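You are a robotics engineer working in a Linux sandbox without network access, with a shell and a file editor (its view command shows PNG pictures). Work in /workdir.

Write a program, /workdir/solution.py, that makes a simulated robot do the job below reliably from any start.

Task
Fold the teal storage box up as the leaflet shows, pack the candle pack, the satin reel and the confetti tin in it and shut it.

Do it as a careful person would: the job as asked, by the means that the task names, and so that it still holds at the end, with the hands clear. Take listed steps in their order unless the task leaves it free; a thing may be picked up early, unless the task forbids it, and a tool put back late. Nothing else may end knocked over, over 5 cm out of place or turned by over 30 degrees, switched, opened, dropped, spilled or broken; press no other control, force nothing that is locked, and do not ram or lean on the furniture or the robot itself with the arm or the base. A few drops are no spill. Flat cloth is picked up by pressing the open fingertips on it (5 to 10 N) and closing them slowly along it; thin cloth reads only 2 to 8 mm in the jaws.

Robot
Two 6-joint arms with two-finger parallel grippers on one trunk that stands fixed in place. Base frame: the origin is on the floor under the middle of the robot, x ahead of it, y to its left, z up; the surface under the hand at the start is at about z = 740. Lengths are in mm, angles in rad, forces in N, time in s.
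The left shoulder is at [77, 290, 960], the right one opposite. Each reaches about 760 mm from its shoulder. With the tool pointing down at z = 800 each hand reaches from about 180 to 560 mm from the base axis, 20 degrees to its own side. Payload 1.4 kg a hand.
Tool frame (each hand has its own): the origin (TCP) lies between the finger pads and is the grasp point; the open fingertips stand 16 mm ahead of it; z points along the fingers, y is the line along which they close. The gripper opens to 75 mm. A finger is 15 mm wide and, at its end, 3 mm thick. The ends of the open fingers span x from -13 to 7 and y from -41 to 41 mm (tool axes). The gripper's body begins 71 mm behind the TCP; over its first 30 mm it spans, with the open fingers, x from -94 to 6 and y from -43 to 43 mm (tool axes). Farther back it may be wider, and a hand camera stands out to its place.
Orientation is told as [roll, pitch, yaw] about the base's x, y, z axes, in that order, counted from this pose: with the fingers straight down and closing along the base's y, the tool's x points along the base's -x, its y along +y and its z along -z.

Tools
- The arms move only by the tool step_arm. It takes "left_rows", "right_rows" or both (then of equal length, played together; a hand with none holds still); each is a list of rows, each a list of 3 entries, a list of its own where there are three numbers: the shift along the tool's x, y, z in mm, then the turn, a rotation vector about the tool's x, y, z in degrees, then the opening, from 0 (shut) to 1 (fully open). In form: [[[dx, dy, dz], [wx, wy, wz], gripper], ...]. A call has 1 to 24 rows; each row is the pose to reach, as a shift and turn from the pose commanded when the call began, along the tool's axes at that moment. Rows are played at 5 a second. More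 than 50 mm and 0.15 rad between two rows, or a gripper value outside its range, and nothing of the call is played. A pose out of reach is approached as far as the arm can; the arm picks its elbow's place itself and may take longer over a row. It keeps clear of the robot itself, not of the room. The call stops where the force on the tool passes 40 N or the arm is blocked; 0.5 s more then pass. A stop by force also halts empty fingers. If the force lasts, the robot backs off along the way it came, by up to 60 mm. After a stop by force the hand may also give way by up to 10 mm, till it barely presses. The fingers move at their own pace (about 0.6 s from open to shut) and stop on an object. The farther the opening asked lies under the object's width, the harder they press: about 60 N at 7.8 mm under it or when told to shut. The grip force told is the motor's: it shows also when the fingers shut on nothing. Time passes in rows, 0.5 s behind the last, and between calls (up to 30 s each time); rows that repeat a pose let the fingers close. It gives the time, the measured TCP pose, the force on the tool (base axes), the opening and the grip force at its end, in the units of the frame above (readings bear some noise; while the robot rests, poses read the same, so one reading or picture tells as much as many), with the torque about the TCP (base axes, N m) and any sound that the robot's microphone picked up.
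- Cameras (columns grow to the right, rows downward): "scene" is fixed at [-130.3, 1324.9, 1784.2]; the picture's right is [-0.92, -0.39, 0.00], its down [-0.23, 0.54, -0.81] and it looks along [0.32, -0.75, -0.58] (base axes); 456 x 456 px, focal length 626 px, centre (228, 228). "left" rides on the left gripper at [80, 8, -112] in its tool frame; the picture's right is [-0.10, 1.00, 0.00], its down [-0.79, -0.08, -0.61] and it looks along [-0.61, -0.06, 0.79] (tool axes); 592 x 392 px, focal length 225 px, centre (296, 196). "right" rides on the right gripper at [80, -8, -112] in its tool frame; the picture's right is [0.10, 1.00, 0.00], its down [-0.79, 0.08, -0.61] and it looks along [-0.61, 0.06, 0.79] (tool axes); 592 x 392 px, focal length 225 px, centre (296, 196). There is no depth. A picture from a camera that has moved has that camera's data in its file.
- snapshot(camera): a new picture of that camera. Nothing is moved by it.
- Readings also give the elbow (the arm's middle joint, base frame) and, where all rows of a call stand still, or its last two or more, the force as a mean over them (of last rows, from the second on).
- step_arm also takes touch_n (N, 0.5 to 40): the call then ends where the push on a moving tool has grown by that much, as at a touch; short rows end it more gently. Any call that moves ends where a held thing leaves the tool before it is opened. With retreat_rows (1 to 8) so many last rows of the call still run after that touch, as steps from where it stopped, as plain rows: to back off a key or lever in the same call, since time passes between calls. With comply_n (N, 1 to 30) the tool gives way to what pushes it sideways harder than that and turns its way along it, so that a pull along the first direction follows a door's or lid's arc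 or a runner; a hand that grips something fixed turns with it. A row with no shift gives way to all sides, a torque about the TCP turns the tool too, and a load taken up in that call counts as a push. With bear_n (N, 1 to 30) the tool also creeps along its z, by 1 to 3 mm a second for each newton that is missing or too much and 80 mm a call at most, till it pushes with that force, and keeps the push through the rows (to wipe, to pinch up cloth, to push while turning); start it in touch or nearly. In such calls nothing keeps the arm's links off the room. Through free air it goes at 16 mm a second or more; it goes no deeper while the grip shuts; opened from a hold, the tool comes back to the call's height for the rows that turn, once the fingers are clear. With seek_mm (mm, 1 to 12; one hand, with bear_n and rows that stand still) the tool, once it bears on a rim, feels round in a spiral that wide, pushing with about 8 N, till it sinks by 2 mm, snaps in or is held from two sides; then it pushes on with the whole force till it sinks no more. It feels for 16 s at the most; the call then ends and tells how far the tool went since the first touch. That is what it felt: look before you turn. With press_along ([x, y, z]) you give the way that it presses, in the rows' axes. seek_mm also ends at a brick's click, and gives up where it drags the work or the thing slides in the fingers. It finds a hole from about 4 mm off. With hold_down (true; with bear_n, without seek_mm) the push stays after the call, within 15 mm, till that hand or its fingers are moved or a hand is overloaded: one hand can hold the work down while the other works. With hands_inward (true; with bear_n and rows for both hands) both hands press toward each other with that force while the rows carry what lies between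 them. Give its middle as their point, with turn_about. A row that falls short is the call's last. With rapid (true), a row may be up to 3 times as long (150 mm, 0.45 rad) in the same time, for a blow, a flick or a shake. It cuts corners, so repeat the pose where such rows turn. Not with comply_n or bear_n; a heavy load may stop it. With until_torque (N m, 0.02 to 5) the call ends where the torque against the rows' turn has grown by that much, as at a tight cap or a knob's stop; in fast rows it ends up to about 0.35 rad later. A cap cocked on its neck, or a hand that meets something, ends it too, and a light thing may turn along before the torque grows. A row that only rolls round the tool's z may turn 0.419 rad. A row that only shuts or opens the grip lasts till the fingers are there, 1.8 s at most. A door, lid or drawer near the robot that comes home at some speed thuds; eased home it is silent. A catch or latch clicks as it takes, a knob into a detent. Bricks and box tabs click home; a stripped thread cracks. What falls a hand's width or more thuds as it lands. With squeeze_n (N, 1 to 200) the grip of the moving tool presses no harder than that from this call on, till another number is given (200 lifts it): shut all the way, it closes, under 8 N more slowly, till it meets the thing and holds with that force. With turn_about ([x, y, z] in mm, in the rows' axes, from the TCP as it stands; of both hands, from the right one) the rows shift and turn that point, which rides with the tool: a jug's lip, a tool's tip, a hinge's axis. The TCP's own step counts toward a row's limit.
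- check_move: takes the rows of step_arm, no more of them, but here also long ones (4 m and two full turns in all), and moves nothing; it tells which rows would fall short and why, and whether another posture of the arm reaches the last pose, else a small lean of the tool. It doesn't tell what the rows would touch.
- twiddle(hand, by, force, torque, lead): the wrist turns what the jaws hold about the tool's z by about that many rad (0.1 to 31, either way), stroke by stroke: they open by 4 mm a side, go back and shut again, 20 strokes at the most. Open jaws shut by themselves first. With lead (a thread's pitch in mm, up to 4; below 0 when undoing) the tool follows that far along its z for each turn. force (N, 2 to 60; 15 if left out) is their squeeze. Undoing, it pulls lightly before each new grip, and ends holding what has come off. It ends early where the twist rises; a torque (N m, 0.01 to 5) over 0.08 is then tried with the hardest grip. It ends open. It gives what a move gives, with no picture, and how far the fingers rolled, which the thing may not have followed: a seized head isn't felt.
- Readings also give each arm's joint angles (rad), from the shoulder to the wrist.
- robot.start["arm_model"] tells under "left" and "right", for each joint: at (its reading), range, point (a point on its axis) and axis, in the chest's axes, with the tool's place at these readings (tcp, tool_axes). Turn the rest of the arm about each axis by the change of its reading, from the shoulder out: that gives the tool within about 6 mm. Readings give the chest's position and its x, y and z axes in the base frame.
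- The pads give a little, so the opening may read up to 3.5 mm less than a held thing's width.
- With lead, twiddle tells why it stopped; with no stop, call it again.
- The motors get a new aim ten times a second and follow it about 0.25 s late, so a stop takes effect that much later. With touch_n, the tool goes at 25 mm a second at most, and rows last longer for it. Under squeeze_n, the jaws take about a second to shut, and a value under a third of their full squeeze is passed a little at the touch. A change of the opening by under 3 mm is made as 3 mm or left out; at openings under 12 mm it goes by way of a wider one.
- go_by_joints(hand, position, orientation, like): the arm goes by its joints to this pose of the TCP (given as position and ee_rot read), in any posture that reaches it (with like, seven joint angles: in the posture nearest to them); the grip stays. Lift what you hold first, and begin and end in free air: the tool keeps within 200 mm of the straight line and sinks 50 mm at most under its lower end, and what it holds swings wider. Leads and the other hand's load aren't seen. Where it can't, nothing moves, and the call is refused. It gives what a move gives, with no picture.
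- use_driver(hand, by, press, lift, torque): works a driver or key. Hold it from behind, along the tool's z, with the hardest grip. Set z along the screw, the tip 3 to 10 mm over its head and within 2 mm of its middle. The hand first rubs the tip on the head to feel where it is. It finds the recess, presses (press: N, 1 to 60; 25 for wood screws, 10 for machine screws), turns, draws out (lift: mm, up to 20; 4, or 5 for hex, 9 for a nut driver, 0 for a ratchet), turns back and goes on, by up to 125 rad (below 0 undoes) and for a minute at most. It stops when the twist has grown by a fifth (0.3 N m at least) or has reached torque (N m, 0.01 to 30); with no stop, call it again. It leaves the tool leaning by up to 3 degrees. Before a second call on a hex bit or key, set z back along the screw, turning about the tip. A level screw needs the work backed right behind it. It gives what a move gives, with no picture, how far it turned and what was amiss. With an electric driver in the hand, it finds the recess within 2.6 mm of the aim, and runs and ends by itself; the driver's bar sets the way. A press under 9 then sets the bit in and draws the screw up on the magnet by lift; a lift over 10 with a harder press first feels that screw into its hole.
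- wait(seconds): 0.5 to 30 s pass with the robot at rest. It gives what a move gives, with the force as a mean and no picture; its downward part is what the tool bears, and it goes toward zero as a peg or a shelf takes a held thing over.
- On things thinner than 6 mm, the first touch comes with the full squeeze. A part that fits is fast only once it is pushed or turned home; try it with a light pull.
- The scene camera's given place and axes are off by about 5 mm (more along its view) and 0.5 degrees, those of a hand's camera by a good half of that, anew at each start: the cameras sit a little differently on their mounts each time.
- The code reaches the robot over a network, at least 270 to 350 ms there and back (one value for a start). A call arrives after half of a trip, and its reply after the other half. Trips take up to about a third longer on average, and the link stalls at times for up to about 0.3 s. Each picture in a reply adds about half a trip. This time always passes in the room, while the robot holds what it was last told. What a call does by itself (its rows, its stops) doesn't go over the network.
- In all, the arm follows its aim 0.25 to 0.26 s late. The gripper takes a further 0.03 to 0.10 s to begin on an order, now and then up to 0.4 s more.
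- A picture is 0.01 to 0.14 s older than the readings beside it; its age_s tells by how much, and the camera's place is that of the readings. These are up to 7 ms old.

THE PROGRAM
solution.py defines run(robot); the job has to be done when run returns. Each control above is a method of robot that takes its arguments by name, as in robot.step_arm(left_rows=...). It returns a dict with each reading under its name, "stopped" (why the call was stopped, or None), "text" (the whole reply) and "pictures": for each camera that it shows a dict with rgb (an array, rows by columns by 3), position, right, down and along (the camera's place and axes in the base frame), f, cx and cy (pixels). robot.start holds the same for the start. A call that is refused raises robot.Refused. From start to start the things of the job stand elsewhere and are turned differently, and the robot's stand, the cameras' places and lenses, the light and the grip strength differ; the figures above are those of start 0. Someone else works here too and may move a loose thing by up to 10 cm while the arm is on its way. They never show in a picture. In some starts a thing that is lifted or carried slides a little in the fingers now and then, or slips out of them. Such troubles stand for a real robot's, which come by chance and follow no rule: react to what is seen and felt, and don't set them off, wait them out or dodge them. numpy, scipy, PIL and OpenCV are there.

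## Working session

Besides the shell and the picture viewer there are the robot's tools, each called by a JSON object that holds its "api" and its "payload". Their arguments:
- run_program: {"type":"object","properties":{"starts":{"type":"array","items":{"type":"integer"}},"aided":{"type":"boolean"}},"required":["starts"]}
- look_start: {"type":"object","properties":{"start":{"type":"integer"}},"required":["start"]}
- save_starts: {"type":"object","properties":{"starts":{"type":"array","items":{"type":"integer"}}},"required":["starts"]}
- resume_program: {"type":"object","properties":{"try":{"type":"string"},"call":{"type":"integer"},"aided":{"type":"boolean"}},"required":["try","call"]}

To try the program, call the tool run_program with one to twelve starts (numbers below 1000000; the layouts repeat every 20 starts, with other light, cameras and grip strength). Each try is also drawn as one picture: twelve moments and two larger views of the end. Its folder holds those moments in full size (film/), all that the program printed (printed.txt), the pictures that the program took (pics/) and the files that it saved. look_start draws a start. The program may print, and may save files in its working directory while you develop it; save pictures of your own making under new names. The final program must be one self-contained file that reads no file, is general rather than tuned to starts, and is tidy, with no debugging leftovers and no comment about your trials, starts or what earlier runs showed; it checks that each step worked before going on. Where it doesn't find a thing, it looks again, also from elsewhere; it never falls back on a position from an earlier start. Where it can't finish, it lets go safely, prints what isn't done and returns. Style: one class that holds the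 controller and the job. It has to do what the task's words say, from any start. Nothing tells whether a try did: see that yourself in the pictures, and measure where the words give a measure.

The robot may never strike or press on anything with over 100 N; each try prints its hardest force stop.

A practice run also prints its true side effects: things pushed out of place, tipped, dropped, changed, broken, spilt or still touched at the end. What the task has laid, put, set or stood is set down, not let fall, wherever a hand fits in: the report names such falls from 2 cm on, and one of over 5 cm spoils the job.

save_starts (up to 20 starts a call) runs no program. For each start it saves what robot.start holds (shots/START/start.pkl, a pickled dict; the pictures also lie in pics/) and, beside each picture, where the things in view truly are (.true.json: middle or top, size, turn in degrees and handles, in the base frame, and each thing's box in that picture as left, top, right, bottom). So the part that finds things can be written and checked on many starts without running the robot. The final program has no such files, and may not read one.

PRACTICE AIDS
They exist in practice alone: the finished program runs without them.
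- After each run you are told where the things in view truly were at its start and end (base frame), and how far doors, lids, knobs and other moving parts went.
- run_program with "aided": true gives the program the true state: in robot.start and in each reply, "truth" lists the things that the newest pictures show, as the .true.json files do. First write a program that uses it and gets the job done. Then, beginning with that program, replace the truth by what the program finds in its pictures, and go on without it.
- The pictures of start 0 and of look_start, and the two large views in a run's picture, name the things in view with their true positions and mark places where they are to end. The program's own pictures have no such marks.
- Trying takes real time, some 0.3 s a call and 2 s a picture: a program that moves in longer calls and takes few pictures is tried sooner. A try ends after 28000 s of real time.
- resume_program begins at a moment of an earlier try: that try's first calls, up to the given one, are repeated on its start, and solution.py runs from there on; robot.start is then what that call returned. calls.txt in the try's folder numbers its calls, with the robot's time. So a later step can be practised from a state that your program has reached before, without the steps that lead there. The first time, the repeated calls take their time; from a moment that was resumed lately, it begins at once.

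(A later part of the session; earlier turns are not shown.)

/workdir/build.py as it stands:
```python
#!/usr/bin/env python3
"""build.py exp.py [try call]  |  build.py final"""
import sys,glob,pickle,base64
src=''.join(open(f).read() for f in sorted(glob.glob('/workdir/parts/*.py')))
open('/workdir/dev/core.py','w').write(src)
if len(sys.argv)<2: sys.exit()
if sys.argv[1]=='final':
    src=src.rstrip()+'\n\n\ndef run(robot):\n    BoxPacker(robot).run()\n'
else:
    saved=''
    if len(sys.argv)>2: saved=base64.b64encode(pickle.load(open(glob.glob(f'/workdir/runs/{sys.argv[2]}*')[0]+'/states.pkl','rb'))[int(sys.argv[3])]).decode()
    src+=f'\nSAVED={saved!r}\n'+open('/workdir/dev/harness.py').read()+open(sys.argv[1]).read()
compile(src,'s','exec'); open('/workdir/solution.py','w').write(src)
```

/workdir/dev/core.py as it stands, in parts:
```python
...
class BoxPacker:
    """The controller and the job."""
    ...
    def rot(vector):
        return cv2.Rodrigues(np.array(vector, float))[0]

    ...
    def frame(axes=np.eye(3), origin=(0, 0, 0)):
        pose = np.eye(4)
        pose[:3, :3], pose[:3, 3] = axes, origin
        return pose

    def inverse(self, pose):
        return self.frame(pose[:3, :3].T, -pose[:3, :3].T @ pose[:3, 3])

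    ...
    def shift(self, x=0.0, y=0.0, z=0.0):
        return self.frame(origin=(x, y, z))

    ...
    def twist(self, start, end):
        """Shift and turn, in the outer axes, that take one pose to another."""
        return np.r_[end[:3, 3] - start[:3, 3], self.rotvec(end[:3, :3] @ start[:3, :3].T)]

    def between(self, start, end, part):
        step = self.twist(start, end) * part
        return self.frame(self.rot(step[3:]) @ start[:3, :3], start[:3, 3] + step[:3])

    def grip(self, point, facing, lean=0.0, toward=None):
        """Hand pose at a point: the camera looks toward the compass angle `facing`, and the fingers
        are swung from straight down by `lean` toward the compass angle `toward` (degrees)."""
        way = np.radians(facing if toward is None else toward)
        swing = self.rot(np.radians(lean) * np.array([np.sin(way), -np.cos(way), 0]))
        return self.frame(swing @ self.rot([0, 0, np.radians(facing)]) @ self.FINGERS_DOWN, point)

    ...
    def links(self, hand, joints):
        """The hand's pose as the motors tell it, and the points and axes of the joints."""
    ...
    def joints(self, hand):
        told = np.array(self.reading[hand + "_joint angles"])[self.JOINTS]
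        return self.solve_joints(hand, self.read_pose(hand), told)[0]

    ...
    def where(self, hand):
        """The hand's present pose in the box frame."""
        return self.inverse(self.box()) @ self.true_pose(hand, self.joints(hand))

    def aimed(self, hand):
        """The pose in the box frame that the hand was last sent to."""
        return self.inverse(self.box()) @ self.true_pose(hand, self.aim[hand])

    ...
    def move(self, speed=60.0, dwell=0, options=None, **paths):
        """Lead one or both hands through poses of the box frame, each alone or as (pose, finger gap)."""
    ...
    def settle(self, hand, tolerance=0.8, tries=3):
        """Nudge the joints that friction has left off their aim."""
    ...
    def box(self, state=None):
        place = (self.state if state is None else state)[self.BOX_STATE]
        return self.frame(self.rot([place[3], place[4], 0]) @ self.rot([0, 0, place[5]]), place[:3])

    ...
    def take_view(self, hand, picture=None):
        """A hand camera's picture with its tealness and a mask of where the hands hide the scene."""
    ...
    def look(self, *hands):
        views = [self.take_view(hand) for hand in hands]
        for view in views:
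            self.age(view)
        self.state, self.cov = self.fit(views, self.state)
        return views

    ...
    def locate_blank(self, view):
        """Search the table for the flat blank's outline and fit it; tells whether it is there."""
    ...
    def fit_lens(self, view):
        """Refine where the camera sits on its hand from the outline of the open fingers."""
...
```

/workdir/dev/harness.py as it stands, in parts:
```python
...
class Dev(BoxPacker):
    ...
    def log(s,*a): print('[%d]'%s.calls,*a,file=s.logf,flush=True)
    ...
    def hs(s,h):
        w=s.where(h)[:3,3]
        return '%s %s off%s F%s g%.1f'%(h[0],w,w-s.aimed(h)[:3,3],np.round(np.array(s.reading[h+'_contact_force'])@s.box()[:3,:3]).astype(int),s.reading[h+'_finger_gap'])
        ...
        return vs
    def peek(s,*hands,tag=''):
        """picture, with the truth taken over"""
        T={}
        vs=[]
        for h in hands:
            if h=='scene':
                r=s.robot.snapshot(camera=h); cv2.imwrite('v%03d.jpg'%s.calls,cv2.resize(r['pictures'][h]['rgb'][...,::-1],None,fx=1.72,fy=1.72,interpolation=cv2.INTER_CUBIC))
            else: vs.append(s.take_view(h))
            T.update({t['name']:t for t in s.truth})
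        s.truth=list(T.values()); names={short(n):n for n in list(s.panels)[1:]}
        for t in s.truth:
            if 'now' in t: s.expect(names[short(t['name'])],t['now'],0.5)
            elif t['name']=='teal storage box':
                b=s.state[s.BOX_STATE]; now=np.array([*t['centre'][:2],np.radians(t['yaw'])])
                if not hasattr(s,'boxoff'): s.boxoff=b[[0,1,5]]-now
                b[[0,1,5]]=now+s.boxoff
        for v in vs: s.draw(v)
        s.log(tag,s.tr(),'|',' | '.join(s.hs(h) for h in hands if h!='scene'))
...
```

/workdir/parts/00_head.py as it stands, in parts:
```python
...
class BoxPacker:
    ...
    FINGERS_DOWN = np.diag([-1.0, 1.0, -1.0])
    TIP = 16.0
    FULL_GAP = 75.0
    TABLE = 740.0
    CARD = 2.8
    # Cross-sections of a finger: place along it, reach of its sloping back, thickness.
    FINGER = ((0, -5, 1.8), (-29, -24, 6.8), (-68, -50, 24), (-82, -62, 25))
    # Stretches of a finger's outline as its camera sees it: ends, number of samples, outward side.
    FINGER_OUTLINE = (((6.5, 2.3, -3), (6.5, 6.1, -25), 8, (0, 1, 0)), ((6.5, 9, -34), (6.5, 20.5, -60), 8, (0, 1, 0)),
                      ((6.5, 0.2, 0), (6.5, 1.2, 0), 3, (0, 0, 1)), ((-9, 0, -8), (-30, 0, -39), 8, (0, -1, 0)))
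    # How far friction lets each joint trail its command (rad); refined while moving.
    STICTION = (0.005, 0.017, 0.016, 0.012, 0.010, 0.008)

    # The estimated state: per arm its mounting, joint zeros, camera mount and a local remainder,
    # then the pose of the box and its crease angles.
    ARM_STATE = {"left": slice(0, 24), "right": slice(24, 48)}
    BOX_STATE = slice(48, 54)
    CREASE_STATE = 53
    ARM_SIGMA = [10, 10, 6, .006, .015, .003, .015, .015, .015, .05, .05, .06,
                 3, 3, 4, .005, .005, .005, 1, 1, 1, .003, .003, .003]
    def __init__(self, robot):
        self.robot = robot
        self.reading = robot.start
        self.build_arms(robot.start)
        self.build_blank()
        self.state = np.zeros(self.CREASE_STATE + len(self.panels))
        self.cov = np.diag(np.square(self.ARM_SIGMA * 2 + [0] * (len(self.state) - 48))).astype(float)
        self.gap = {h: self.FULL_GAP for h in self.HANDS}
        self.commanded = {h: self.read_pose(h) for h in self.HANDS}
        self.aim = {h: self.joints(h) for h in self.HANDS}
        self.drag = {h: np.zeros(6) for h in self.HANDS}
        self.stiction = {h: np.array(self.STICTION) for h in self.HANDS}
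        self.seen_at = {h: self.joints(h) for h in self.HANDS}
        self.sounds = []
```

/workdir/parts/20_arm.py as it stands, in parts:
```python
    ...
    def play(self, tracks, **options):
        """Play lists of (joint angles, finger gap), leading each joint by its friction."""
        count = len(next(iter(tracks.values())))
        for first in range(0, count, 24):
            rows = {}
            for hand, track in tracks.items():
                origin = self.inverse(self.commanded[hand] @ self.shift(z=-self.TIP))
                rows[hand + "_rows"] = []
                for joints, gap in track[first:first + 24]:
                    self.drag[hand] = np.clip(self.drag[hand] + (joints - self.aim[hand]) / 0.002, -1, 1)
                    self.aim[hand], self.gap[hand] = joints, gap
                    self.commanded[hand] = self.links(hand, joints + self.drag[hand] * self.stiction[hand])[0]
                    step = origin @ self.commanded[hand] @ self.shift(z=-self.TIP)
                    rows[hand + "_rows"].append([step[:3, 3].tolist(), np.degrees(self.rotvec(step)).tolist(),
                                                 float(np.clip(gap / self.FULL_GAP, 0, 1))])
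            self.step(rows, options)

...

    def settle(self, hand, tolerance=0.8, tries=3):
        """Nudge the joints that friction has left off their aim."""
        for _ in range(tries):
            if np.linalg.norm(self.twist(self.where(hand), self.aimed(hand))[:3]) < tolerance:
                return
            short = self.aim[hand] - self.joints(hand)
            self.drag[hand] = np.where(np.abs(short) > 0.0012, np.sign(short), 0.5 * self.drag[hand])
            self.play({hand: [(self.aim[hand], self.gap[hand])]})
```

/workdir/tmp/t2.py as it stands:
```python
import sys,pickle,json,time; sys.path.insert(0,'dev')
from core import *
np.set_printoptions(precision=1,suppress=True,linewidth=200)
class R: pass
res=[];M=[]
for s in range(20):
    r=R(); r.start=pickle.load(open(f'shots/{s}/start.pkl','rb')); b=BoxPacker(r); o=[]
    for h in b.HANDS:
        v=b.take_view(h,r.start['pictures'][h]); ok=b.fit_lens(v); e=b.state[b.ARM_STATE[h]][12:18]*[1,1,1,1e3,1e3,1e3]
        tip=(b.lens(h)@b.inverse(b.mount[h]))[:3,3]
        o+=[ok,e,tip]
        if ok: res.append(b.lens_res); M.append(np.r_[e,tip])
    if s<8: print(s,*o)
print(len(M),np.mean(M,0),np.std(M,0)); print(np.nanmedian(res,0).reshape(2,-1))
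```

View /workdir/tmp/a.png

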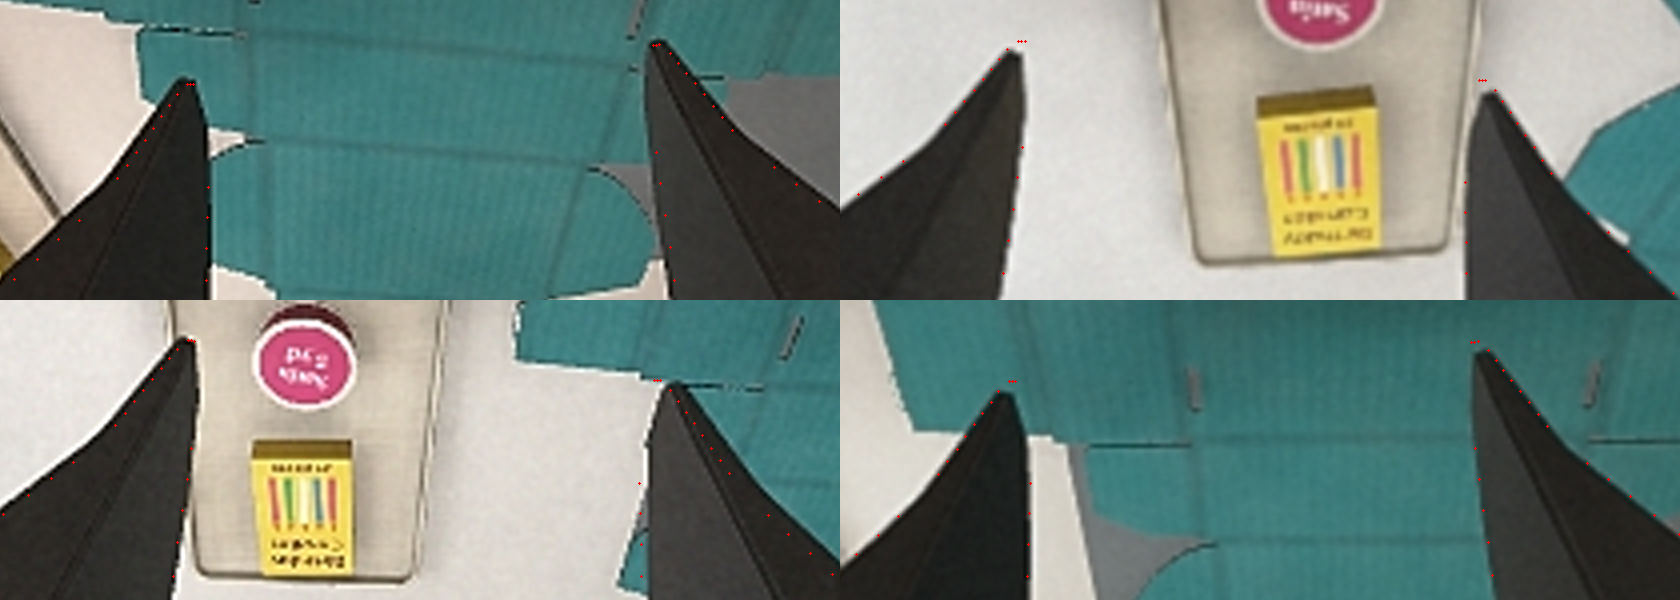

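```bash
cd /workdir; python3 - <<'E'
p='/workdir/parts/00_head.py'; s=open(p).read()
s=s.replace("((6.5, 2.3, -3), (6.5, 6.1, -25), 8","((6, 2.3, -4), (6.5, 6.3, -25), 8").replace("(6.5, 9, -34), (6.5, 20.5, -60)","(6.5, 9.1, -34), (6.5, 20.1, -60)").replace("((6.5, 0.2, 0), (6.5, 1.2, 0), 3","((5.2, 0.3, -1.2), (5.2, 1.3, -1.2), 3").replace("((-9, 0, -8), (-30, 0, -39)","((-10, 0, -8), (-32, 0, -39)")
open(p,'w').write(s)
E
./build.py; python3 tmp/t2.py | tail -9
cat > dev/e1.py <<'E'
def survey(d):
    for h in d.HANDS:
        v=d.take_view(h,d.robot.start['pictures'][h]); d.log('lens',d.fit_lens(v))
        if h=='left': d.locate_blank(v)
    W=d.inverse(d.box())
    d.move(150,left=W@d.grip((340,240,900),-50,10),right=W@d.grip((370,-20,900),60,15),dwell=1); d.look('left','right')
    d.move(150,left=W@d.grip((330,200,850),0,0),right=W@d.grip((340,0,840),20,25),dwell=1); d.look('left','right')
    d.move(150,left=W@d.grip((430,280,840),-95,30),right=W@d.grip((420,40,850),100,25,60),dwell=1); d.look('left','right')
def experiment(d):
    survey(d)
    d.peek('left','right')
    # left outer wall system, no hold-down: the lower finger meets the free edge
    P=lambda x,z,lean=30: d.grip((x,0,z),90,lean,0)@d.shift(y=-10)
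    d.move(120,left=(P(-235,30),20),right=(d.aimed('right'),0)); d.log(d.hs('left'))
    d.move(40,left=P(-232,8)); d.log(d.hs('left')); d.settle('left'); d.log(d.hs('left')); d.look('left')
    for z in (4,2,0,-2,-4):
        d.move(15,left=P(-232,z)); d.log(z,d.hs('left'))
    d.look('left')
    for x in (-226,-223,-220,-217):
        d.move(15,left=P(x,-1)); d.peek('left',tag=x)
    for z in (3,8,15):
        d.move(15,left=P(-217+z*0.7,z)); d.peek('left',tag=z)
    d.peek('scene','right')
E
./build.py dev/e1.py
```

```text
2 True [ 0.5  3.2  0.6  0.2 -2.4 -0.7] [0.2 3.3 0.4] True [-2.1 -0.7 -0.5 -2.  -2.8  1.5] [-2.5 -0.5 -0.7]
3 True [-3.4  1.8 -0.6 -0.  -2.8 -0.6] [-3.7  1.8 -0.8] True [-1.5  2.4  3.8 -2.1 -1.8  0.3] [-1.7  2.6  3.7]
4 True [-1.   2.1  4.2 -0.2 -1.  -0.9] [-1.1  2.2  4.2] True [ 0.4  1.1  0.3 -2.1 -1.5  0.7] [0.2 1.3 0.1]
5 True [-0.5  2.5 -2.8  2.3 -1.9 -2.4] [-0.8  2.4 -2.9] True [-3.5  0.6 -0.2 -0.6 -2.8  0.4] [-3.8  0.6 -0.5]
6 True [-2.8  0.2 -0.9 -0.9 -3.9  0.8] [-3.3  0.2 -1.2] True [ 0.4 -0.  -2.1 -0.7 -0.4  0.4] [ 0.3  0.1 -2.1]
7 True [-2.6  0.5  2.  -0.6 -3.   0.5] [-3.   0.5  1.8] True [ 3.2  1.6  0.  -0.2 -1.6 -1.3] [ 3.1  1.7 -0.1]
40 [-0.3  0.2  0.2 -0.3 -2.   0.1 -0.6  0.2  0.1] [2.6 1.5 2.3 1.7 1.  1.1 2.7 1.6 2.3]
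[[ 0.7  0.7  0.5  0.5  0.3  0.2  0.  -0.  -0.2 -0.2 -0.2 -0.2 -0.  -0.2 -0.2 -0.2 -0.3 -0.   0.  -0.   0.2  0.3  0.2  0.2 -0.  -0.  -0.2]
 [ 0.8  0.8  0.7  0.5  0.5  0.3  0.2  0.  -0.  -0.  -0.  -0.  -0.2 -0.1 -0.1 -0.2 -0.2 -0.   0.2 -0.   0.2  0.5  0.3  0.2  0.2 -0.  -0.1]]
```

{"api": "run_program", "payload": {"starts": [2], "aided": true}}

```text
start 2: the program ran to its end; ended at 46 s after 39 calls; force stops 0; side effects: none; picture: runs/005_start2/film.png
truly, at the start (base frame, mm): teal storage box middle [401.0, 171.0, 741.0], turned -90.0 degrees; candle pack middle [532.0, -176.0, 753.0], turned -81.0 degrees; teal storage box inside top [405.0, 171.0, 743.0], turned -90.0 degrees; satin reel middle [438.0, -186.0, 754.0], turned -94.0 degrees; confetti tin middle [358.0, -194.0, 754.0], turned -74.0 degrees; teal storage box front wall middle [314.0, 170.0, 741.0], turned to 0.0 degrees (shut 90.0, open 0.0); teal storage box right front ear middle [316.0, 55.0, 741.0], turned to -0.0 degrees (shut 90.0, open 0.0); teal storage box right outer wall middle [402.0, 47.0, 741.0], turned to -0.0 degrees (shut 90.0, open 0.0); teal storage box right wall top middle [402.0, 13.0, 741.0], turned to 0.0 degrees (shut 90.0, open 0.0); teal storage box left front ear middle [315.0, 285.0, 741.0], turned to -0.0 degrees (shut 90.0, open 0.0); teal storage box right inner wall middle [402.0, -21.0, 741.0], turned to 0.0 degrees (shut 90.0, open 0.0); teal storage box back wall middle [488.0, 171.0, 741.0], turned to -0.0 degrees (shut 90.0, open 0.0); teal storage box right back ear middle [487.0, 56.0, 741.0], turned to 0.0 degrees (shut 90.0, open 0.0); teal storage box left outer wall middle [400.0, 295.0, 741.0], turned to -0.0 degrees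 (shut 90.0, open 0.0); parts tray middle [453.0, -184.0, 745.0], turned -84.0 degrees; teal storage box left wall top middle [400.0, 328.0, 741.0], turned to 0.0 degrees (shut 90.0, open 0.0)
truly, at the end (base frame, mm): teal storage box middle [402.0, 144.0, 741.0], turned -86.0 degrees; candle pack middle [532.0, -176.0, 753.0], turned -81.0 degrees; teal storage box inside top [406.0, 144.0, 743.0], turned -86.0 degrees; satin reel middle [438.0, -186.0, 754.0], turned -94.0 degrees; confetti tin middle [358.0, -194.0, 754.0], turned -74.0 degrees; teal storage box left inner wall middle [387.0, 334.0, 741.0], turned to -0.0 degrees (shut 90.0, open 0.0); teal storage box left wall top middle [390.0, 301.0, 742.0], turned to -0.0 degrees (shut 90.0, open 0.0); teal storage box left outer wall middle [392.0, 267.0, 742.0], turned to 0.0 degrees (shut 90.0, open 0.0); teal storage box left front ear middle [308.0, 252.0, 742.0], turned to 0.0 degrees (shut 90.0, open 0.0); teal storage box right outer wall middle [412.0, 20.0, 742.0], turned to 0.0 degrees (shut 90.0, open 0.0); teal storage box left back ear middle [479.0, 265.0, 742.0], turned to 0.0 degrees (shut 90.0, open 0.0); teal storage box right wall top middle [414.0, -14.0, 742.0], turned to -0.0 degrees (shut 90.0, open 0.0); teal storage box right back ear middle [496.0, 36.0, 742.0], turned to 0.0 degrees (shut 90.0, open 0.0); teal storage box right inner wall middle [417.0, -47.0, 742.0], turned to -0.0 degrees (shut 90.0, open 0.0); teal storage box right front ear middle [326.0, 22.0, 742.0], turned to 0.0 degrees (shut 90.0, open 0.0); teal storage box back wall middle [489.0, 150.0, 741.0], turned to 0.0 degrees (shut 90.0, open 0.0)
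truly, parts that move: teal storage box front wall turns from 90 (shut) to 0 (open) degrees: 0 at the start, 0 to 0 on the way, 0 at the end; teal storage box right front ear turns from 90 (shut) to 0 (open) degrees: -0 at the start, -0 to -0 on the way, 0 at the end; teal storage box right outer wall turns from 90 (shut) to 0 (open) degrees: -0 at the start, -0 to -0 on the way, 0 at the end; teal storage box right wall top turns from 90 (shut) to 0 (open) degrees: 0 at the start, 0 to 0 on the way, -0 at the end; teal storage box left front ear turns from 90 (shut) to 0 (open) degrees: -0 at the start, -0 to -0 on the way, 0 at the end; teal storage box right inner wall turns from 90 (shut) to 0 (open) degrees: 0 at the start, 0 to 0 on the way, -0 at the end; teal storage box back wall turns from 90 (shut) to 0 (open) degrees: -0 at the start, -0 to -0 on the way, 0 at the end; teal storage box right back ear turns from 90 (shut) to 0 (open) degrees: 0 at the start, 0 to 0 on the way, 0 at the end
```

```bash
cd /workdir; ./L 0
```

```text
/workdir/runs/005_start2
[0] lens True
[0] lens True
[3] look [('l', 335, 418), ('r', 295, 392)] box 400,170,741 y-91  | TRUE box 401,171,741 y-90 t0
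[6] look [('l', 284, 346), ('r', 381, 510)] box 398,170,741 y-90  | TRUE box 401,171,741 y-90 t0
[9] look [('l', 363, 470), ('r', 341, 447)] box 399,169,741 y-90  | TRUE box 401,171,741 y-90 t0
[11]  box 401,171,741 y-90 t0 | l [-119.7   22.5   99.2] off[-0.1  1.6  0.4] F[ 1 -4  1] g74.9 | r [119.9  24.  108.8] off[ 0.3  0.3 -1.1] F[ 2 -3  0] g74.9
[12] l [-227.3    0.1   35.1] off[-1.   0.1  0.1] F[ 3 -5  1] g20.0
[13] l [-221.6   -4.1    9.9] off[ 1.8 -4.1 -3.1] F[0 0 1] g20.0
[16] l [-224.7    4.1   12.5] off[-1.4  4.1 -0.5] F[-1  2  0] g20.0
[17] look [('l', 283, 389)] box 399,168,741 y-90  | TRUE box 401,171,741 y-90 t0
[18] 4 l [-221.6   -2.9    6.5] off[ 1.7 -2.9 -2.5] F[-2  2  1] g20.0
[19] 2 l [-221.7   -3.2    6. ] off[ 1.6 -3.2 -1. ] F[ 0 -2  4] g20.0
[20] 0 l [-221.7   -2.8    5.9] off[ 1.6 -2.8  0.9] F[-1  1  5] g20.0
[21] -2 l [-221.8   -2.8    5.8] off[ 1.5 -2.7  2.8] F[-1  0  5] g20.0
[22] -4 l [-221.8   -2.7    5.5] off[ 1.5 -2.7  4.5] F[-1  0  6] g20.0
[23] look [('l', 290, 410)] box 399,168,741 y-90  | TRUE box 401,171,741 y-90 t0
[25] -226 box 401,171,741 y-90 t0 | l [-220.    -3.2    7. ] off[-3.  -2.1  3. ] F[-4  3  1] g20.0
[27] -223 box 401,171,741 y-90 t0 | l [-216.5   -2.2    6.9] off[-2.2 -2.2  2.9] F[-2  3  0] g20.0
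[29] -220 box 401,169,741 y-89 t0 | l [-215.5    3.     7.7] off[-2.2 -0.7  3.7] F[ 0 -2  1] g20.0
[31] -217 box 401,161,741 y-88 t0 | l [-214.     1.8    7.3] off[ 2.3 -2.   3.3] F[-2  3  1] g20.0
[33] 3 box 401,151,741 y-87 t0 | l [-214.2    1.5    7.5] off[ 2.  -2.5 -0.5] F[-2  2 -1] g20.0
[35] 8 box 402,144,741 y-86 t0 | l [-207.9   -0.5   11.7] off[ 1.8 -3.5 -1.3] F[-1  4 -2] g20.0
[37] 15 box 402,144,741 y-86 t0 | l [-195.8   -2.6   19. ] off[ 2.  -2.6 -1. ] F[ 0  2 -1] g20.0
[39]  box 402,144,741 y-86 t0 | r [ 94.7  17.2 108.4] off[ 0.4  1.2 -1.5] F[ 0 -2  1] g0.0
[39] end 44.6 cpu 3
```

```bash
cd /workdir; sed -n '1,8p' dev/e1.py > dev/common.py; sed -i "s#open('/workdir/dev/harness.py').read()+#open('/workdir/dev/harness.py').read()+open('/workdir/dev/common.py').read()+#" build.py; cat > dev/e2.py <<'E'
def experiment(d):
    survey(d); rng=np.random.default_rng(0); D=[]
    for h in d.HANDS: d.stiction[h][:]=0
    for L,R in [(d.grip((-200,0,60),90,30,0),d.grip((100,0,60),150,30)),(d.grip((-80,-60,70),0,0),d.grip((220,-40,70),90,10))]:
        d.move(120,left=L,right=R); P={'left':L,'right':R}
        for i in range(45):
            if i%3==0: G={h:d.shift(*rng.uniform(-20,20,3))@P[h]@d.frame(d.rot(rng.uniform(-.05,.05,3))) for h in P}; S={h:d.aimed(h) for h in P}; sp=[15,40,80][i//3%3]
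            d.move(sp,**{h:d.between(S[h],G[h],[0.6,0.9,1][i%3]) for h in P})
            r={h:(d.aim[h].copy(),d.joints(h)) for h in P}
            if i%9==0: d.reading=d.robot.wait(seconds=0.5)
            D.append((sp,r,{h:d.joints(h) for h in P}))
    pickle.dump(D,open('fr.pkl','wb'))
E
./build.py dev/e2.py
```

```text
(no output)
```

{"api": "run_program", "payload": {"starts": [2]}}

```text
start 2: the program ran to its end; ended at 159 s after 111 calls; force stops 0; side effects: none; picture: runs/006_start2/film.png
truly, at the start (base frame, mm): teal storage box middle [401.0, 171.0, 741.0], turned -90.0 degrees; candle pack middle [532.0, -176.0, 753.0], turned -81.0 degrees; teal storage box inside top [405.0, 171.0, 743.0], turned -90.0 degrees; satin reel middle [438.0, -186.0, 754.0], turned -94.0 degrees; confetti tin middle [358.0, -194.0, 754.0], turned -74.0 degrees; teal storage box front wall middle [314.0, 170.0, 741.0], turned to 0.0 degrees (shut 90.0, open 0.0); teal storage box right front ear middle [316.0, 55.0, 741.0], turned to -0.0 degrees (shut 90.0, open 0.0); teal storage box right outer wall middle [402.0, 47.0, 741.0], turned to -0.0 degrees (shut 90.0, open 0.0); teal storage box right wall top middle [402.0, 13.0, 741.0], turned to 0.0 degrees (shut 90.0, open 0.0); teal storage box left front ear middle [315.0, 285.0, 741.0], turned to -0.0 degrees (shut 90.0, open 0.0); teal storage box right inner wall middle [402.0, -21.0, 741.0], turned to 0.0 degrees (shut 90.0, open 0.0); teal storage box back wall middle [488.0, 171.0, 741.0], turned to -0.0 degrees (shut 90.0, open 0.0); teal storage box right back ear middle [487.0, 56.0, 741.0], turned to 0.0 degrees (shut 90.0, open 0.0); teal storage box left outer wall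 middle [400.0, 295.0, 741.0], turned to -0.0 degrees (shut 90.0, open 0.0); parts tray middle [453.0, -184.0, 745.0], turned -84.0 degrees; teal storage box left wall top middle [400.0, 328.0, 741.0], turned to 0.0 degrees (shut 90.0, open 0.0)
truly, at the end (base frame, mm): teal storage box middle [401.0, 171.0, 741.0], turned -90.0 degrees; candle pack middle [532.0, -176.0, 753.0], turned -81.0 degrees; teal storage box inside top [405.0, 171.0, 743.0], turned -90.0 degrees; satin reel middle [438.0, -186.0, 754.0], turned -94.0 degrees; confetti tin middle [358.0, -194.0, 754.0], turned -74.0 degrees; teal storage box left front ear middle [315.0, 285.0, 741.0], turned to -0.0 degrees (shut 90.0, open 0.0); teal storage box right inner wall middle [402.0, -21.0, 741.0], turned to 0.0 degrees (shut 90.0, open 0.0); teal storage box left outer wall middle [400.0, 295.0, 741.0], turned to -0.0 degrees (shut 90.0, open 0.0); teal storage box right wall top middle [402.0, 13.0, 741.0], turned to 0.0 degrees (shut 90.0, open 0.0); teal storage box left wall top middle [400.0, 328.0, 741.0], turned to 0.0 degrees (shut 90.0, open 0.0); teal storage box front wall middle [314.0, 170.0, 741.0], turned to 0.0 degrees (shut 90.0, open 0.0); teal storage box right outer wall middle [402.0, 47.0, 741.0], turned to -0.0 degrees (shut 90.0, open 0.0); teal storage box right front ear middle [316.0, 55.0, 741.0], turned to -0.0 degrees (shut 90.0, open 0.0); teal storage box left inner wall middle [400.0, 362.0, 741.0], turned to 0.0 degrees (shut 90.0, open 0.0); teal storage box left back ear middle [486.0, 286.0, 741.0], turned to 0.0 degrees (shut 90.0, open 0.0); teal storage box back wall middle [488.0, 171.0, 741.0], turned to -0.0 degrees (shut 90.0, open 0.0)
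truly, parts that move: teal storage box front wall turns from 90 (shut) to 0 (open) degrees: 0 at the start, 0 to 0 on the way, 0 at the end; teal storage box right front ear turns from 90 (shut) to 0 (open) degrees: -0 at the start, -0 to -0 on the way, -0 at the end; teal storage box right outer wall turns from 90 (shut) to 0 (open) degrees: -0 at the start, -0 to -0 on the way, -0 at the end; teal storage box right wall top turns from 90 (shut) to 0 (open) degrees: 0 at the start, 0 to 0 on the way, 0 at the end; teal storage box left front ear turns from 90 (shut) to 0 (open) degrees: -0 at the start, -0 to -0 on the way, -0 at the end; teal storage box right inner wall turns from 90 (shut) to 0 (open) degrees: 0 at the start, 0 to 0 on the way, 0 at the end; teal storage box back wall turns from 90 (shut) to 0 (open) degrees: -0 at the start, -0 to -0 on the way, -0 at the end; teal storage box right back ear turns from 90 (shut) to 0 (open) degrees: 0 at the start, 0 to 0 on the way, 0 at the end
```

```bash
cd /workdir; python3 - <<'E'
import pickle,numpy as np,glob
np.set_printoptions(precision=1,suppress=True,linewidth=200)
D=pickle.load(open(sorted(glob.glob('runs/*/fr.pkl'))[-1],'rb'))
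for h in('left','right'):
    C=np.array([d[1][h][0] for d in D])*1e3; Q=np.array([d[1][h][1] for d in D])*1e3; Q2=np.array([d[2][h] for d in D])*1e3
    dC=np.diff(C,axis=0,prepend=C[:1]); E=Q-C
    print(h,'drift',np.abs(Q2-Q)[::9].mean(0))
    for part in(slice(1,45),slice(46,90)):
        for sg in(1,-1):
            m=np.where((dC*sg>2)&(np.arange(90)[:,None]%3>0),E,np.nan)[part]; print(sg,np.nanmean(m,0),np.nanstd(m,0))
    if h=='left':
        for i in range(3,18): print(D[i][0],dC[i].round().astype(int),E[i].round().astype(int))
E
```

```text
left drift [0.1 0.5 0.6 0.6 0.2 0.2]
1 [ -3.  -14.   -7.8  -8.6  -8.   -7.4] [1.  2.4 4.4 5.  2.1 2.5]
-1 [ 5.1 17.1  9.1  9.6  9.7  7.7] [1.4 2.7 4.3 3.8 2.6 2.7]
1 [ -2.6 -13.   -9.7  -6.8  -5.8  -7.5] [2.2 3.1 2.9 3.2 2.3 3.4]
-1 [ 4.8 12.5 10.2 13.5  8.1  7.7] [1.9 2.5 3.6 3.9 2.7 2.7]
40 [  3 -47  16  37  -8  22] [ 1 19 -9 -7 -2 -2]
40 [  1 -23   7  20  -4  11] [  0  12   0 -16   2  -9]
40 [ 0 -8  2  7 -1  4] [-1 20 -4 -5  3 -9]
80 [-26  39 -80  64 -42 -40] [  5 -16   5 -10   8   5]
80 [-12  21 -42  34 -21 -20] [  6 -13   9  -9  10  10]
80 [ -4   7 -14  11  -7  -7] [  5 -11   6  -8   8   9]
15 [ 14  22 -50  -5  27  47] [ -3 -10   1   0  -7  -4]
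15 [  7  12 -26  -1  14  23] [ -3 -13   6   1  -9  -7]
15 [ 2  4 -9  0  5  8] [ -2 -11   6   1  -5  -3]
40 [-17  33 -41  32  18 -10] [  4 -15  10  -8 -11   5]
40 [ -9  17 -21  16   9  -5] [  5 -11   6  -7  -9   9]
40 [-3  6 -7  5  3 -1] [  3 -16  12 -10 -13   5]
80 [  -9  -60  180 -141  -31  -35] [ 5 20 -7  7  8 11]
80 [ -5 -24  81 -67 -16 -18] [ 5 16 -5  7 12  6]
80 [ -2  -7  26 -22  -5  -6] [  6  20 -14  17  10  11]
right drift [0.3 0.5 1.1 1.1 0.8 1. ]
1 [ -4.1 -13.8  -8.5  -6.5  -9.   -6.9] [0.9 1.9 4.8 4.3 2.6 1.8]
-1 [ 4.  19.5 11.3 11.2 10.8  6.4] [1.3 3.8 3.8 3.  2.3 1.8]
1 [ -4.7 -14.1  -7.1  -6.   -7.8  -6.7] [2.1 3.2 5.5 4.1 4.6 2.4]
-1 [ 3.7 16.9 13.5  9.1 10.8  6.9] [1.6 2.1 4.5 4.9 3.1 2.7]
```

```bash
cd /workdir; python3 - <<'E'
import pickle,numpy as np,glob,sys
sys.path.insert(0,'dev')
from core import *
class R: start=pickle.load(open('shots/2/start.pkl','rb'))
b=BoxPacker(R)
np.set_printoptions(precision=1,suppress=True,linewidth=200)
D=pickle.load(open(sorted(glob.glob('runs/*/fr.pkl'))[-1],'rb'))
for h in('left','right'):
    C=np.array([d[1][h][0] for d in D]); Q=np.array([d[1][h][1] for d in D])
    d=np.array([4,15,9.5,9,8.5,7.2])*1e-3; q=Q[0].copy(); E=[];EJ=[]
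    for i in range(90):
        q=np.clip(q,C[i]-d,C[i]+d); E.append(b.twist(b.links(h,q)[0],b.links(h,Q[i])[0])*[1,1,1,1e3,1e3,1e3]); EJ.append((Q[i]-q)*1e3)
    E=np.array(E);EJ=np.array(EJ); print(h,E[:45].mean(0),E[45:].mean(0),E.std(0)); print(np.corrcoef(EJ.T)[1:4,1:4]); print([np.corrcoef(EJ[1:,j],EJ[:-1,j])[0,1].round(2) for j in range(6)])
    for j in range(5):
        best=max((abs(np.mean((EJ[:,j]-EJ[:,j].mean())*np.exp(1j*k*Q[:,j])))*2,k) for k in range(10,600)); print(j,np.round(best,1),EJ[:,j].std().round(1))
    sp=np.array([d[0] for d in D])
    for s in(15,40,80): print(s,E[sp==s].std(0))
E
```

```text
left [-0.5 -0.5 -0.6 -0.1  2.5 -1.1] [-1.   0.3 -0.   2.5  3.  -1.7] [1.1 0.8 1.3 3.  4.6 2.9]
[[ 1.  -0.3  0. ]
 [-0.3  1.  -0.6]
 [ 0.  -0.6  1. ]]
[np.float64(0.22), np.float64(0.29), np.float64(0.29), np.float64(0.36), np.float64(0.34), np.float64(0.09)]
0 [  0.9 485. ] 1.8
1 [ 1.7 19. ] 4.5
2 [  2.4 484. ] 3.9
3 [ 2.3 10. ] 3.9
4 [  1.5 129. ] 2.3
15 [1.2 0.8 1.6 3.4 5.3 3.6]
40 [0.9 0.9 1.1 2.7 3.6 2.6]
80 [1.1 0.7 0.8 2.6 4.4 2.2]
right [-1.  -1.2 -2.2 -5.2  3.7  0.4] [-1.  -1.2 -0.9 -3.1  2.3 -1.3] [1.2 0.9 1.7 3.8 3.9 3. ]
[[ 1.  -0.6  0.2]
 [-0.6  1.  -0.5]
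 [ 0.2 -0.5  1. ]]
[np.float64(0.41), np.float64(0.49), np.float64(0.23), np.float64(0.07), np.float64(0.15), np.float64(0.55)]
0 [ 0.9 95. ] 1.5
1 [ 2.6 24. ] 4.4
2 [  1.9 247. ] 5.0
3 [  2.4 429. ] 4.5
4 [  1.1 550. ] 2.7
15 [1.3 0.9 2.1 3.7 3.7 3.2]
40 [0.9 0.8 1.  3.  3.9 1.9]
80 [1.3 0.9 1.6 4.5 4.1 3.4]
```

```bash
cd /workdir; python3 - <<'E'
import re
p='/workdir/parts/00_head.py'; s=open(p).read()
s=s.replace("STICTION = (0.005, 0.017, 0.016, 0.012, 0.010, 0.008)","STICTION = (0.004, 0.015, 0.0095, 0.009, 0.0085, 0.007)")
s=s.replace("        self.seen_at =","        self.droop = {h: np.zeros(6) for h in self.HANDS}\n        self.seen_at =")
open(p,'w').write(s)
p='/workdir/parts/20_arm.py'; s=open(p).read()
s=s.replace("self.commanded[hand] = self.links(hand, joints + self.drag[hand] * self.stiction[hand])[0]","lead = self.drag[hand] * self.stiction[hand] + self.droop[hand]\n                    self.commanded[hand] = self.links(hand, joints + lead)[0]")
s=s[:s.index("    def settle")]+'''    def learn_friction(self, hand):
        """After a move through free air, adapt the lead to how far the joints stopped short."""
        short = np.clip(self.aim[hand] - self.joints(hand), -0.008, 0.008) * (np.abs(self.drag[hand]) == 1)
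        self.stiction[hand] = np.clip(self.stiction[hand] + 0.12 * short * self.drag[hand], 0.002, 0.025)
        self.droop[hand] = self.droop[hand] + 0.12 * short

    def settle(self, hand, tolerance=1.3, tries=3):
        """Nudge the joints that friction has left off their aim."""
        for _ in range(tries):
            if np.linalg.norm(self.twist(self.where(hand), self.aimed(hand))[:3]) < tolerance:
                return
            short = self.aim[hand] - self.joints(hand)
            self.drag[hand] = np.where(np.abs(short) > 0.003, np.sign(short), self.drag[hand])
            droop = self.droop[hand]
            self.droop[hand] = droop + 0.5 * short
            self.play({hand: [(self.aim[hand], self.gap[hand])]})
            self.droop[hand] = droop

'''
open(p,'w').write(s)
p='/workdir/dev/harness.py'; s=open(p).read()
s=s.replace("def peek(s,*hands,tag=''):","def peek(s,*hands,tag='',box=False):").replace("elif t['name']=='teal storage box':\n                b=","elif box and t['name']=='teal storage box':\n                b=")
open(p,'w').write(s)
E
cat > dev/e1.py <<'E'
def experiment(d):
    survey(d)
    d.peek('left',box=True)
    P=lambda x,z,lean=30: d.grip((x,0,z),90,lean,0)@d.shift(y=-10)
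    d.move(120,left=(P(-235,30),20),right=(d.grip((150,0,40),180,25),60))
    d.move(40,left=P(-232,8),right=d.grip((150,0,-6),180,25)); d.look('left'); d.log(d.hs('right'))
    d.move(15,left=P(-231,0)); d.log(d.hs('left'))
    for x in (-224,-220,-217):
        d.move(15,left=P(x,0)); d.peek('left',tag=x)
    for z in (3,6,10,15,25):
        d.move(15,left=P(-217+z*0.5,z)); d.peek('left',tag=z)
    d.peek('scene','right')
E
./build.py dev/e1.py
```

```text
(no output)
```

{"api": "run_program", "payload": {"starts": [2], "aided": true}}

```text
start 2: the program ran to its end; ended at 40 s after 32 calls; force stops 0; side effects: box right side is still touched; picture: runs/007_start2/film.png
truly, at the start (base frame, mm): teal storage box middle [401.0, 171.0, 741.0], turned -90.0 degrees; candle pack middle [532.0, -176.0, 753.0], turned -81.0 degrees; teal storage box inside top [405.0, 171.0, 743.0], turned -90.0 degrees; satin reel middle [438.0, -186.0, 754.0], turned -94.0 degrees; confetti tin middle [358.0, -194.0, 754.0], turned -74.0 degrees; teal storage box front wall middle [314.0, 170.0, 741.0], turned to 0.0 degrees (shut 90.0, open 0.0); teal storage box right front ear middle [316.0, 55.0, 741.0], turned to -0.0 degrees (shut 90.0, open 0.0); teal storage box right outer wall middle [402.0, 47.0, 741.0], turned to -0.0 degrees (shut 90.0, open 0.0); teal storage box right wall top middle [402.0, 13.0, 741.0], turned to 0.0 degrees (shut 90.0, open 0.0); teal storage box left front ear middle [315.0, 285.0, 741.0], turned to -0.0 degrees (shut 90.0, open 0.0); teal storage box right inner wall middle [402.0, -21.0, 741.0], turned to 0.0 degrees (shut 90.0, open 0.0); teal storage box back wall middle [488.0, 171.0, 741.0], turned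 to -0.0 degrees (shut 90.0, open 0.0); teal storage box right back ear middle [487.0, 56.0, 741.0], turned to 0.0 degrees (shut 90.0, open 0.0); teal storage box left outer wall middle [400.0, 295.0, 741.0], turned to -0.0 degrees (shut 90.0, open 0.0); parts tray middle [453.0, -184.0, 745.0], turned -84.0 degrees; teal storage box left wall top middle [400.0, 328.0, 741.0], turned to 0.0 degrees (shut 90.0, open 0.0)
truly, at the end (base frame, mm): teal storage box middle [401.0, 171.0, 742.0], turned -90.0 degrees; candle pack middle [532.0, -176.0, 753.0], turned -81.0 degrees; teal storage box inside top [405.0, 171.0, 743.0], turned -90.0 degrees; satin reel middle [438.0, -186.0, 754.0], turned -94.0 degrees; confetti tin middle [358.0, -194.0, 754.0], turned -74.0 degrees; teal storage box right wall top middle [402.0, 13.0, 741.0], turned to 0.3 degrees (shut 90.0, open 0.0); teal storage box right outer wall middle [402.0, 47.0, 741.0], turned to -0.0 degrees (shut 90.0, open 0.0); teal storage box right inner wall middle [402.0, -20.0, 742.0], turned to -0.0 degrees (shut 90.0, open 0.0); teal storage box left inner wall middle [400.0, 362.0, 742.0], turned to 0.0 degrees (shut 90.0, open 0.0); teal storage box left wall top middle [400.0, 329.0, 742.0], turned to -0.0 degrees (shut 90.0, open 0.0); teal storage box left outer wall middle [400.0, 295.0, 742.0], turned to -0.0 degrees (shut 90.0, open 0.0); teal storage box right back ear middle [487.0, 56.0, 741.0], turned to 0.0 degrees (shut 90.0, open 0.0); teal storage box right front ear middle [316.0, 55.0, 742.0], turned to -0.0 degrees (shut 90.0, open 0.0); teal storage box left front ear middle [315.0, 285.0, 742.0], turned to -0.0 degrees (shut 90.0, open 0.0); teal storage box left back ear middle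 [486.0, 286.0, 741.0], turned to 0.0 degrees (shut 90.0, open 0.0); teal storage box back wall middle [488.0, 171.0, 741.0], turned to 0.0 degrees (shut 90.0, open 0.0)
truly, parts that move: teal storage box front wall turns from 90 (shut) to 0 (open) degrees: 0 at the start, 0 to 0 on the way, -0 at the end; teal storage box right front ear turns from 90 (shut) to 0 (open) degrees: -0 at the start, -0 to -0 on the way, -0 at the end; teal storage box right outer wall turns from 90 (shut) to 0 (open) degrees: -0 at the start, -0 to -0 on the way, -0 at the end; teal storage box right wall top turns from 90 (shut) to 0 (open) degrees: 0 at the start, 0 to 0.3 on the way, 0.3 at the end; teal storage box left front ear turns from 90 (shut) to 0 (open) degrees: -0 at the start, -0 to -0 on the way, -0 at the end; teal storage box right inner wall turns from 90 (shut) to 0 (open) degrees: 0 at the start, 0 to 0 on the way, -0 at the end; teal storage box back wall turns from 90 (shut) to 0 (open) degrees: -0 at the start, -0 to -0 on the way, 0 at the end; teal storage box right back ear turns from 90 (shut) to 0 (open) degrees: 0 at the start, 0 to 0 on the way, 0 at the end
```

```bash
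cd /workdir; ./L 0 | tail -n +7
```

```text
[10]  box 401,171,741 y-90 t0 | l [-119.2   20.2   98.4] off[ 0.4 -0.4 -0.6] F[ 1 -4  0] g74.9
[13] look [('l', 266, 390)] box 399,168,741 y-90  | TRUE box 401,171,741 y-90 t0
[13] r [150.1  -0.6   3.8] off[ 0.1 -0.5  9.9] F[1 0 7] g60.1
[14] l [-222.2   -0.7    6.5] off[ 0.1 -0.7  1.5] F[-2  0  3] g20.0
[16] -224 box 401,171,742 y-90 t0 | l [-216.5    1.1    7.4] off[-1.2  1.1  2.4] F[-2  4 -1] g20.0
[18] -220 box 401,171,742 y-90 t0 | l [-214.1    1.3    7.2] off[-2.8  1.3  2.2] F[-4  4  0] g20.0
[20] -217 box 401,171,742 y-90 t0 | l [-213.9    1.7    7. ] off[-5.5  1.7  2. ] F[-5  4  0] g20.3
[22] 3 box 401,171,742 y-90 t0 | l [-213.6   -0.8    7.5] off[-6.8 -0.8 -0.5] F[-5  3 -2] g20.3
[24] 6 box 401,171,742 y-90 t0 | l [-213.4   -0.5    9. ] off[-8.  -0.5 -2. ] F[-5  3 -2] g20.3
[26] 10 box 401,171,742 y-90 t0 | l [-201.8   -2.    12.6] off[ 1.5 -2.  -2.4] F[-1  1  0] g20.0
[28] 15 box 401,171,742 y-90 t0 | l [-200.5   -1.5   17.5] off[ 0.3 -1.5 -2.5] F[-3  4 -1] g20.0
[30] 25 box 401,171,742 y-90 t0 | l [-195.8   -1.8   28.9] off[ 0.  -1.8 -1.1] F[-2  2 -2] g20.0
[32]  box 401,171,742 y-90 t0 | r [150.   -0.5   3.9] off[-0.  -0.4  9.9] F[ 1 -2  7] g60.1
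[32] end 37.8 cpu 3
```

```bash
cd /workdir; cat > dev/e1.py <<'E'
def experiment(d):
    V={'l10':lambda x,z:d.grip((x,0,z),90,10,0)@d.shift(y=-20),
       'l0':lambda x,z:d.grip((x,0,z),90,0,0),
       'l50':lambda x,z:d.grip((x,0,z),90,50,0)@d.shift(y=-20),
       'hyp45':lambda x,z:d.grip((x,0,z),0,45)@d.shift(x=5),
       'hyp15':lambda x,z:d.grip((x,0,z),0,0)@d.shift(x=5)}
    for n,P in V.items():
        d.move(80,left=d.shift(z=20)@d.aimed('left'))
        d.move(120,left=(P(-235,30),40 if n in('l10','l50') else 0))
        d.move(40,left=P(-232,8)); d.look('left')
        d.move(15,left=P(-231,-5)); d.log(n,d.hs('left'))
        d.move(15,left=P(-214,-5)); d.peek('left',tag=n)
        for z in (1,3,5,7,12):
            d.move(10,left=P(-216,z)); d.peek('left',tag=z)
E
./build.py dev/e1.py 007 32
```

```text
(no output)
```

{"api": "resume_program", "payload": {"try": "007_start2", "call": 32, "aided": true}}

```text
start 2: the program ran to its end; ended at 97 s after 52 calls; force stops 0; side effects: box right side is still touched; box left inner is still touched; picture: runs/008_start2/film.png
truly, at the start (base frame, mm): teal storage box middle [401.0, 171.0, 741.0], turned -90.0 degrees; candle pack middle [532.0, -176.0, 753.0], turned -81.0 degrees; teal storage box inside top [405.0, 171.0, 743.0], turned -90.0 degrees; satin reel middle [438.0, -186.0, 754.0], turned -94.0 degrees; confetti tin middle [358.0, -194.0, 754.0], turned -74.0 degrees; teal storage box front wall middle [314.0, 170.0, 741.0], turned to 0.0 degrees (shut 90.0, open 0.0); teal storage box right front ear middle [316.0, 55.0, 741.0], turned to -0.0 degrees (shut 90.0, open 0.0); teal storage box right outer wall middle [402.0, 47.0, 741.0], turned to -0.0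 degrees (shut 90.0, open 0.0); teal storage box right wall top middle [402.0, 13.0, 741.0], turned to 0.0 degrees (shut 90.0, open 0.0); teal storage box left front ear middle [315.0, 285.0, 741.0], turned to -0.0 degrees (shut 90.0, open 0.0); teal storage box right inner wall middle [402.0, -21.0, 741.0], turned to 0.0 degrees (shut 90.0, open 0.0); teal storage box back wall middle [488.0, 171.0, 741.0], turned to -0.0 degrees (shut 90.0, open 0.0); teal storage box right back ear middle [487.0, 56.0, 741.0], turned to 0.0 degrees (shut 90.0, open 0.0); teal storage box left outer wall middle [400.0, 295.0, 741.0], turned to -0.0 degrees (shut 90.0, open 0.0); parts tray middle [453.0, -184.0, 745.0], turned -84.0 degrees; teal storage box left wall top middle [400.0, 328.0, 741.0], turned to 0.0 degrees (shut 90.0, open 0.0)
truly, at the end (base frame, mm): teal storage box middle [401.0, 171.0, 747.0], turned -90.0 degrees; candle pack middle [532.0, -176.0, 753.0], turned -81.0 degrees; teal storage box inside top [405.0, 171.0, 748.0], turned -90.0 degrees; satin reel middle [438.0, -186.0, 754.0], turned -94.0 degrees; confetti tin middle [358.0, -194.0, 754.0], turned -74.0 degrees; teal storage box right wall top middle [402.0, 13.0, 741.0], turned to 1.6 degrees (shut 90.0, open 0.0); teal storage box right outer wall middle [402.0, 47.0, 742.0], turned to 0.9 degrees (shut 90.0, open 0.0); teal storage box left inner wall middle [400.0, 361.0, 763.0], turned to 1.4 degrees (shut 90.0, open 0.0); teal storage box right inner wall middle [402.0, -20.0, 742.0], turned to -0.0 degrees (shut 90.0, open 0.0); teal storage box left wall top middle [400.0, 328.0, 758.0], turned to 1.7 degrees (shut 90.0, open 0.0); teal storage box right back ear middle [488.0, 57.0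, 742.0], turned to 0.6 degrees (shut 90.0, open 0.0); teal storage box right front ear middle [316.0, 56.0, 742.0], turned to 0.6 degrees (shut 90.0, open 0.0); teal storage box left outer wall middle [401.0, 295.0, 754.0], turned to 3.8 degrees (shut 90.0, open 0.0); teal storage box left front ear middle [315.0, 285.0, 752.0], turned to -0.0 degrees (shut 90.0, open 0.0); teal storage box left back ear middle [486.0, 286.0, 752.0], turned to -0.0 degrees (shut 90.0, open 0.0); teal storage box back wall middle [489.0, 171.0, 747.0], turned to -0.0 degrees (shut 90.0, open 0.0)
truly, parts that move: teal storage box front wall turns from 90 (shut) to 0 (open) degrees: 0 at the start, 0 to 0 on the way, -0 at the end; teal storage box right front ear turns from 90 (shut) to 0 (open) degrees: -0 at the start, -0 to 0.6 on the way, 0.6 at the end; teal storage box right outer wall turns from 90 (shut) to 0 (open) degrees: -0 at the start, -0.1 to 0.9 on the way, 0.9 at the end; teal storage box right wall top turns from 90 (shut) to 0 (open) degrees: 0 at the start, 0 to 1.6 on the way, 1.6 at the end; teal storage box left front ear turns from 90 (shut) to 0 (open) degrees: -0 at the start, -0 to -0 on the way, -0 at the end; teal storage box right inner wall turns from 90 (shut) to 0 (open) degrees: 0 at the start, 0 to 0 on the way, -0 at the end; teal storage box back wall turns from 90 (shut) to 0 (open) degrees: -0 at the start, -0 to -0 on the way, -0 at the end; teal storage box right back ear turns from 90 (shut) to 0 (open) degrees: 0 at the start, 0 to 0.6 on the way, 0.6 at the end
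```

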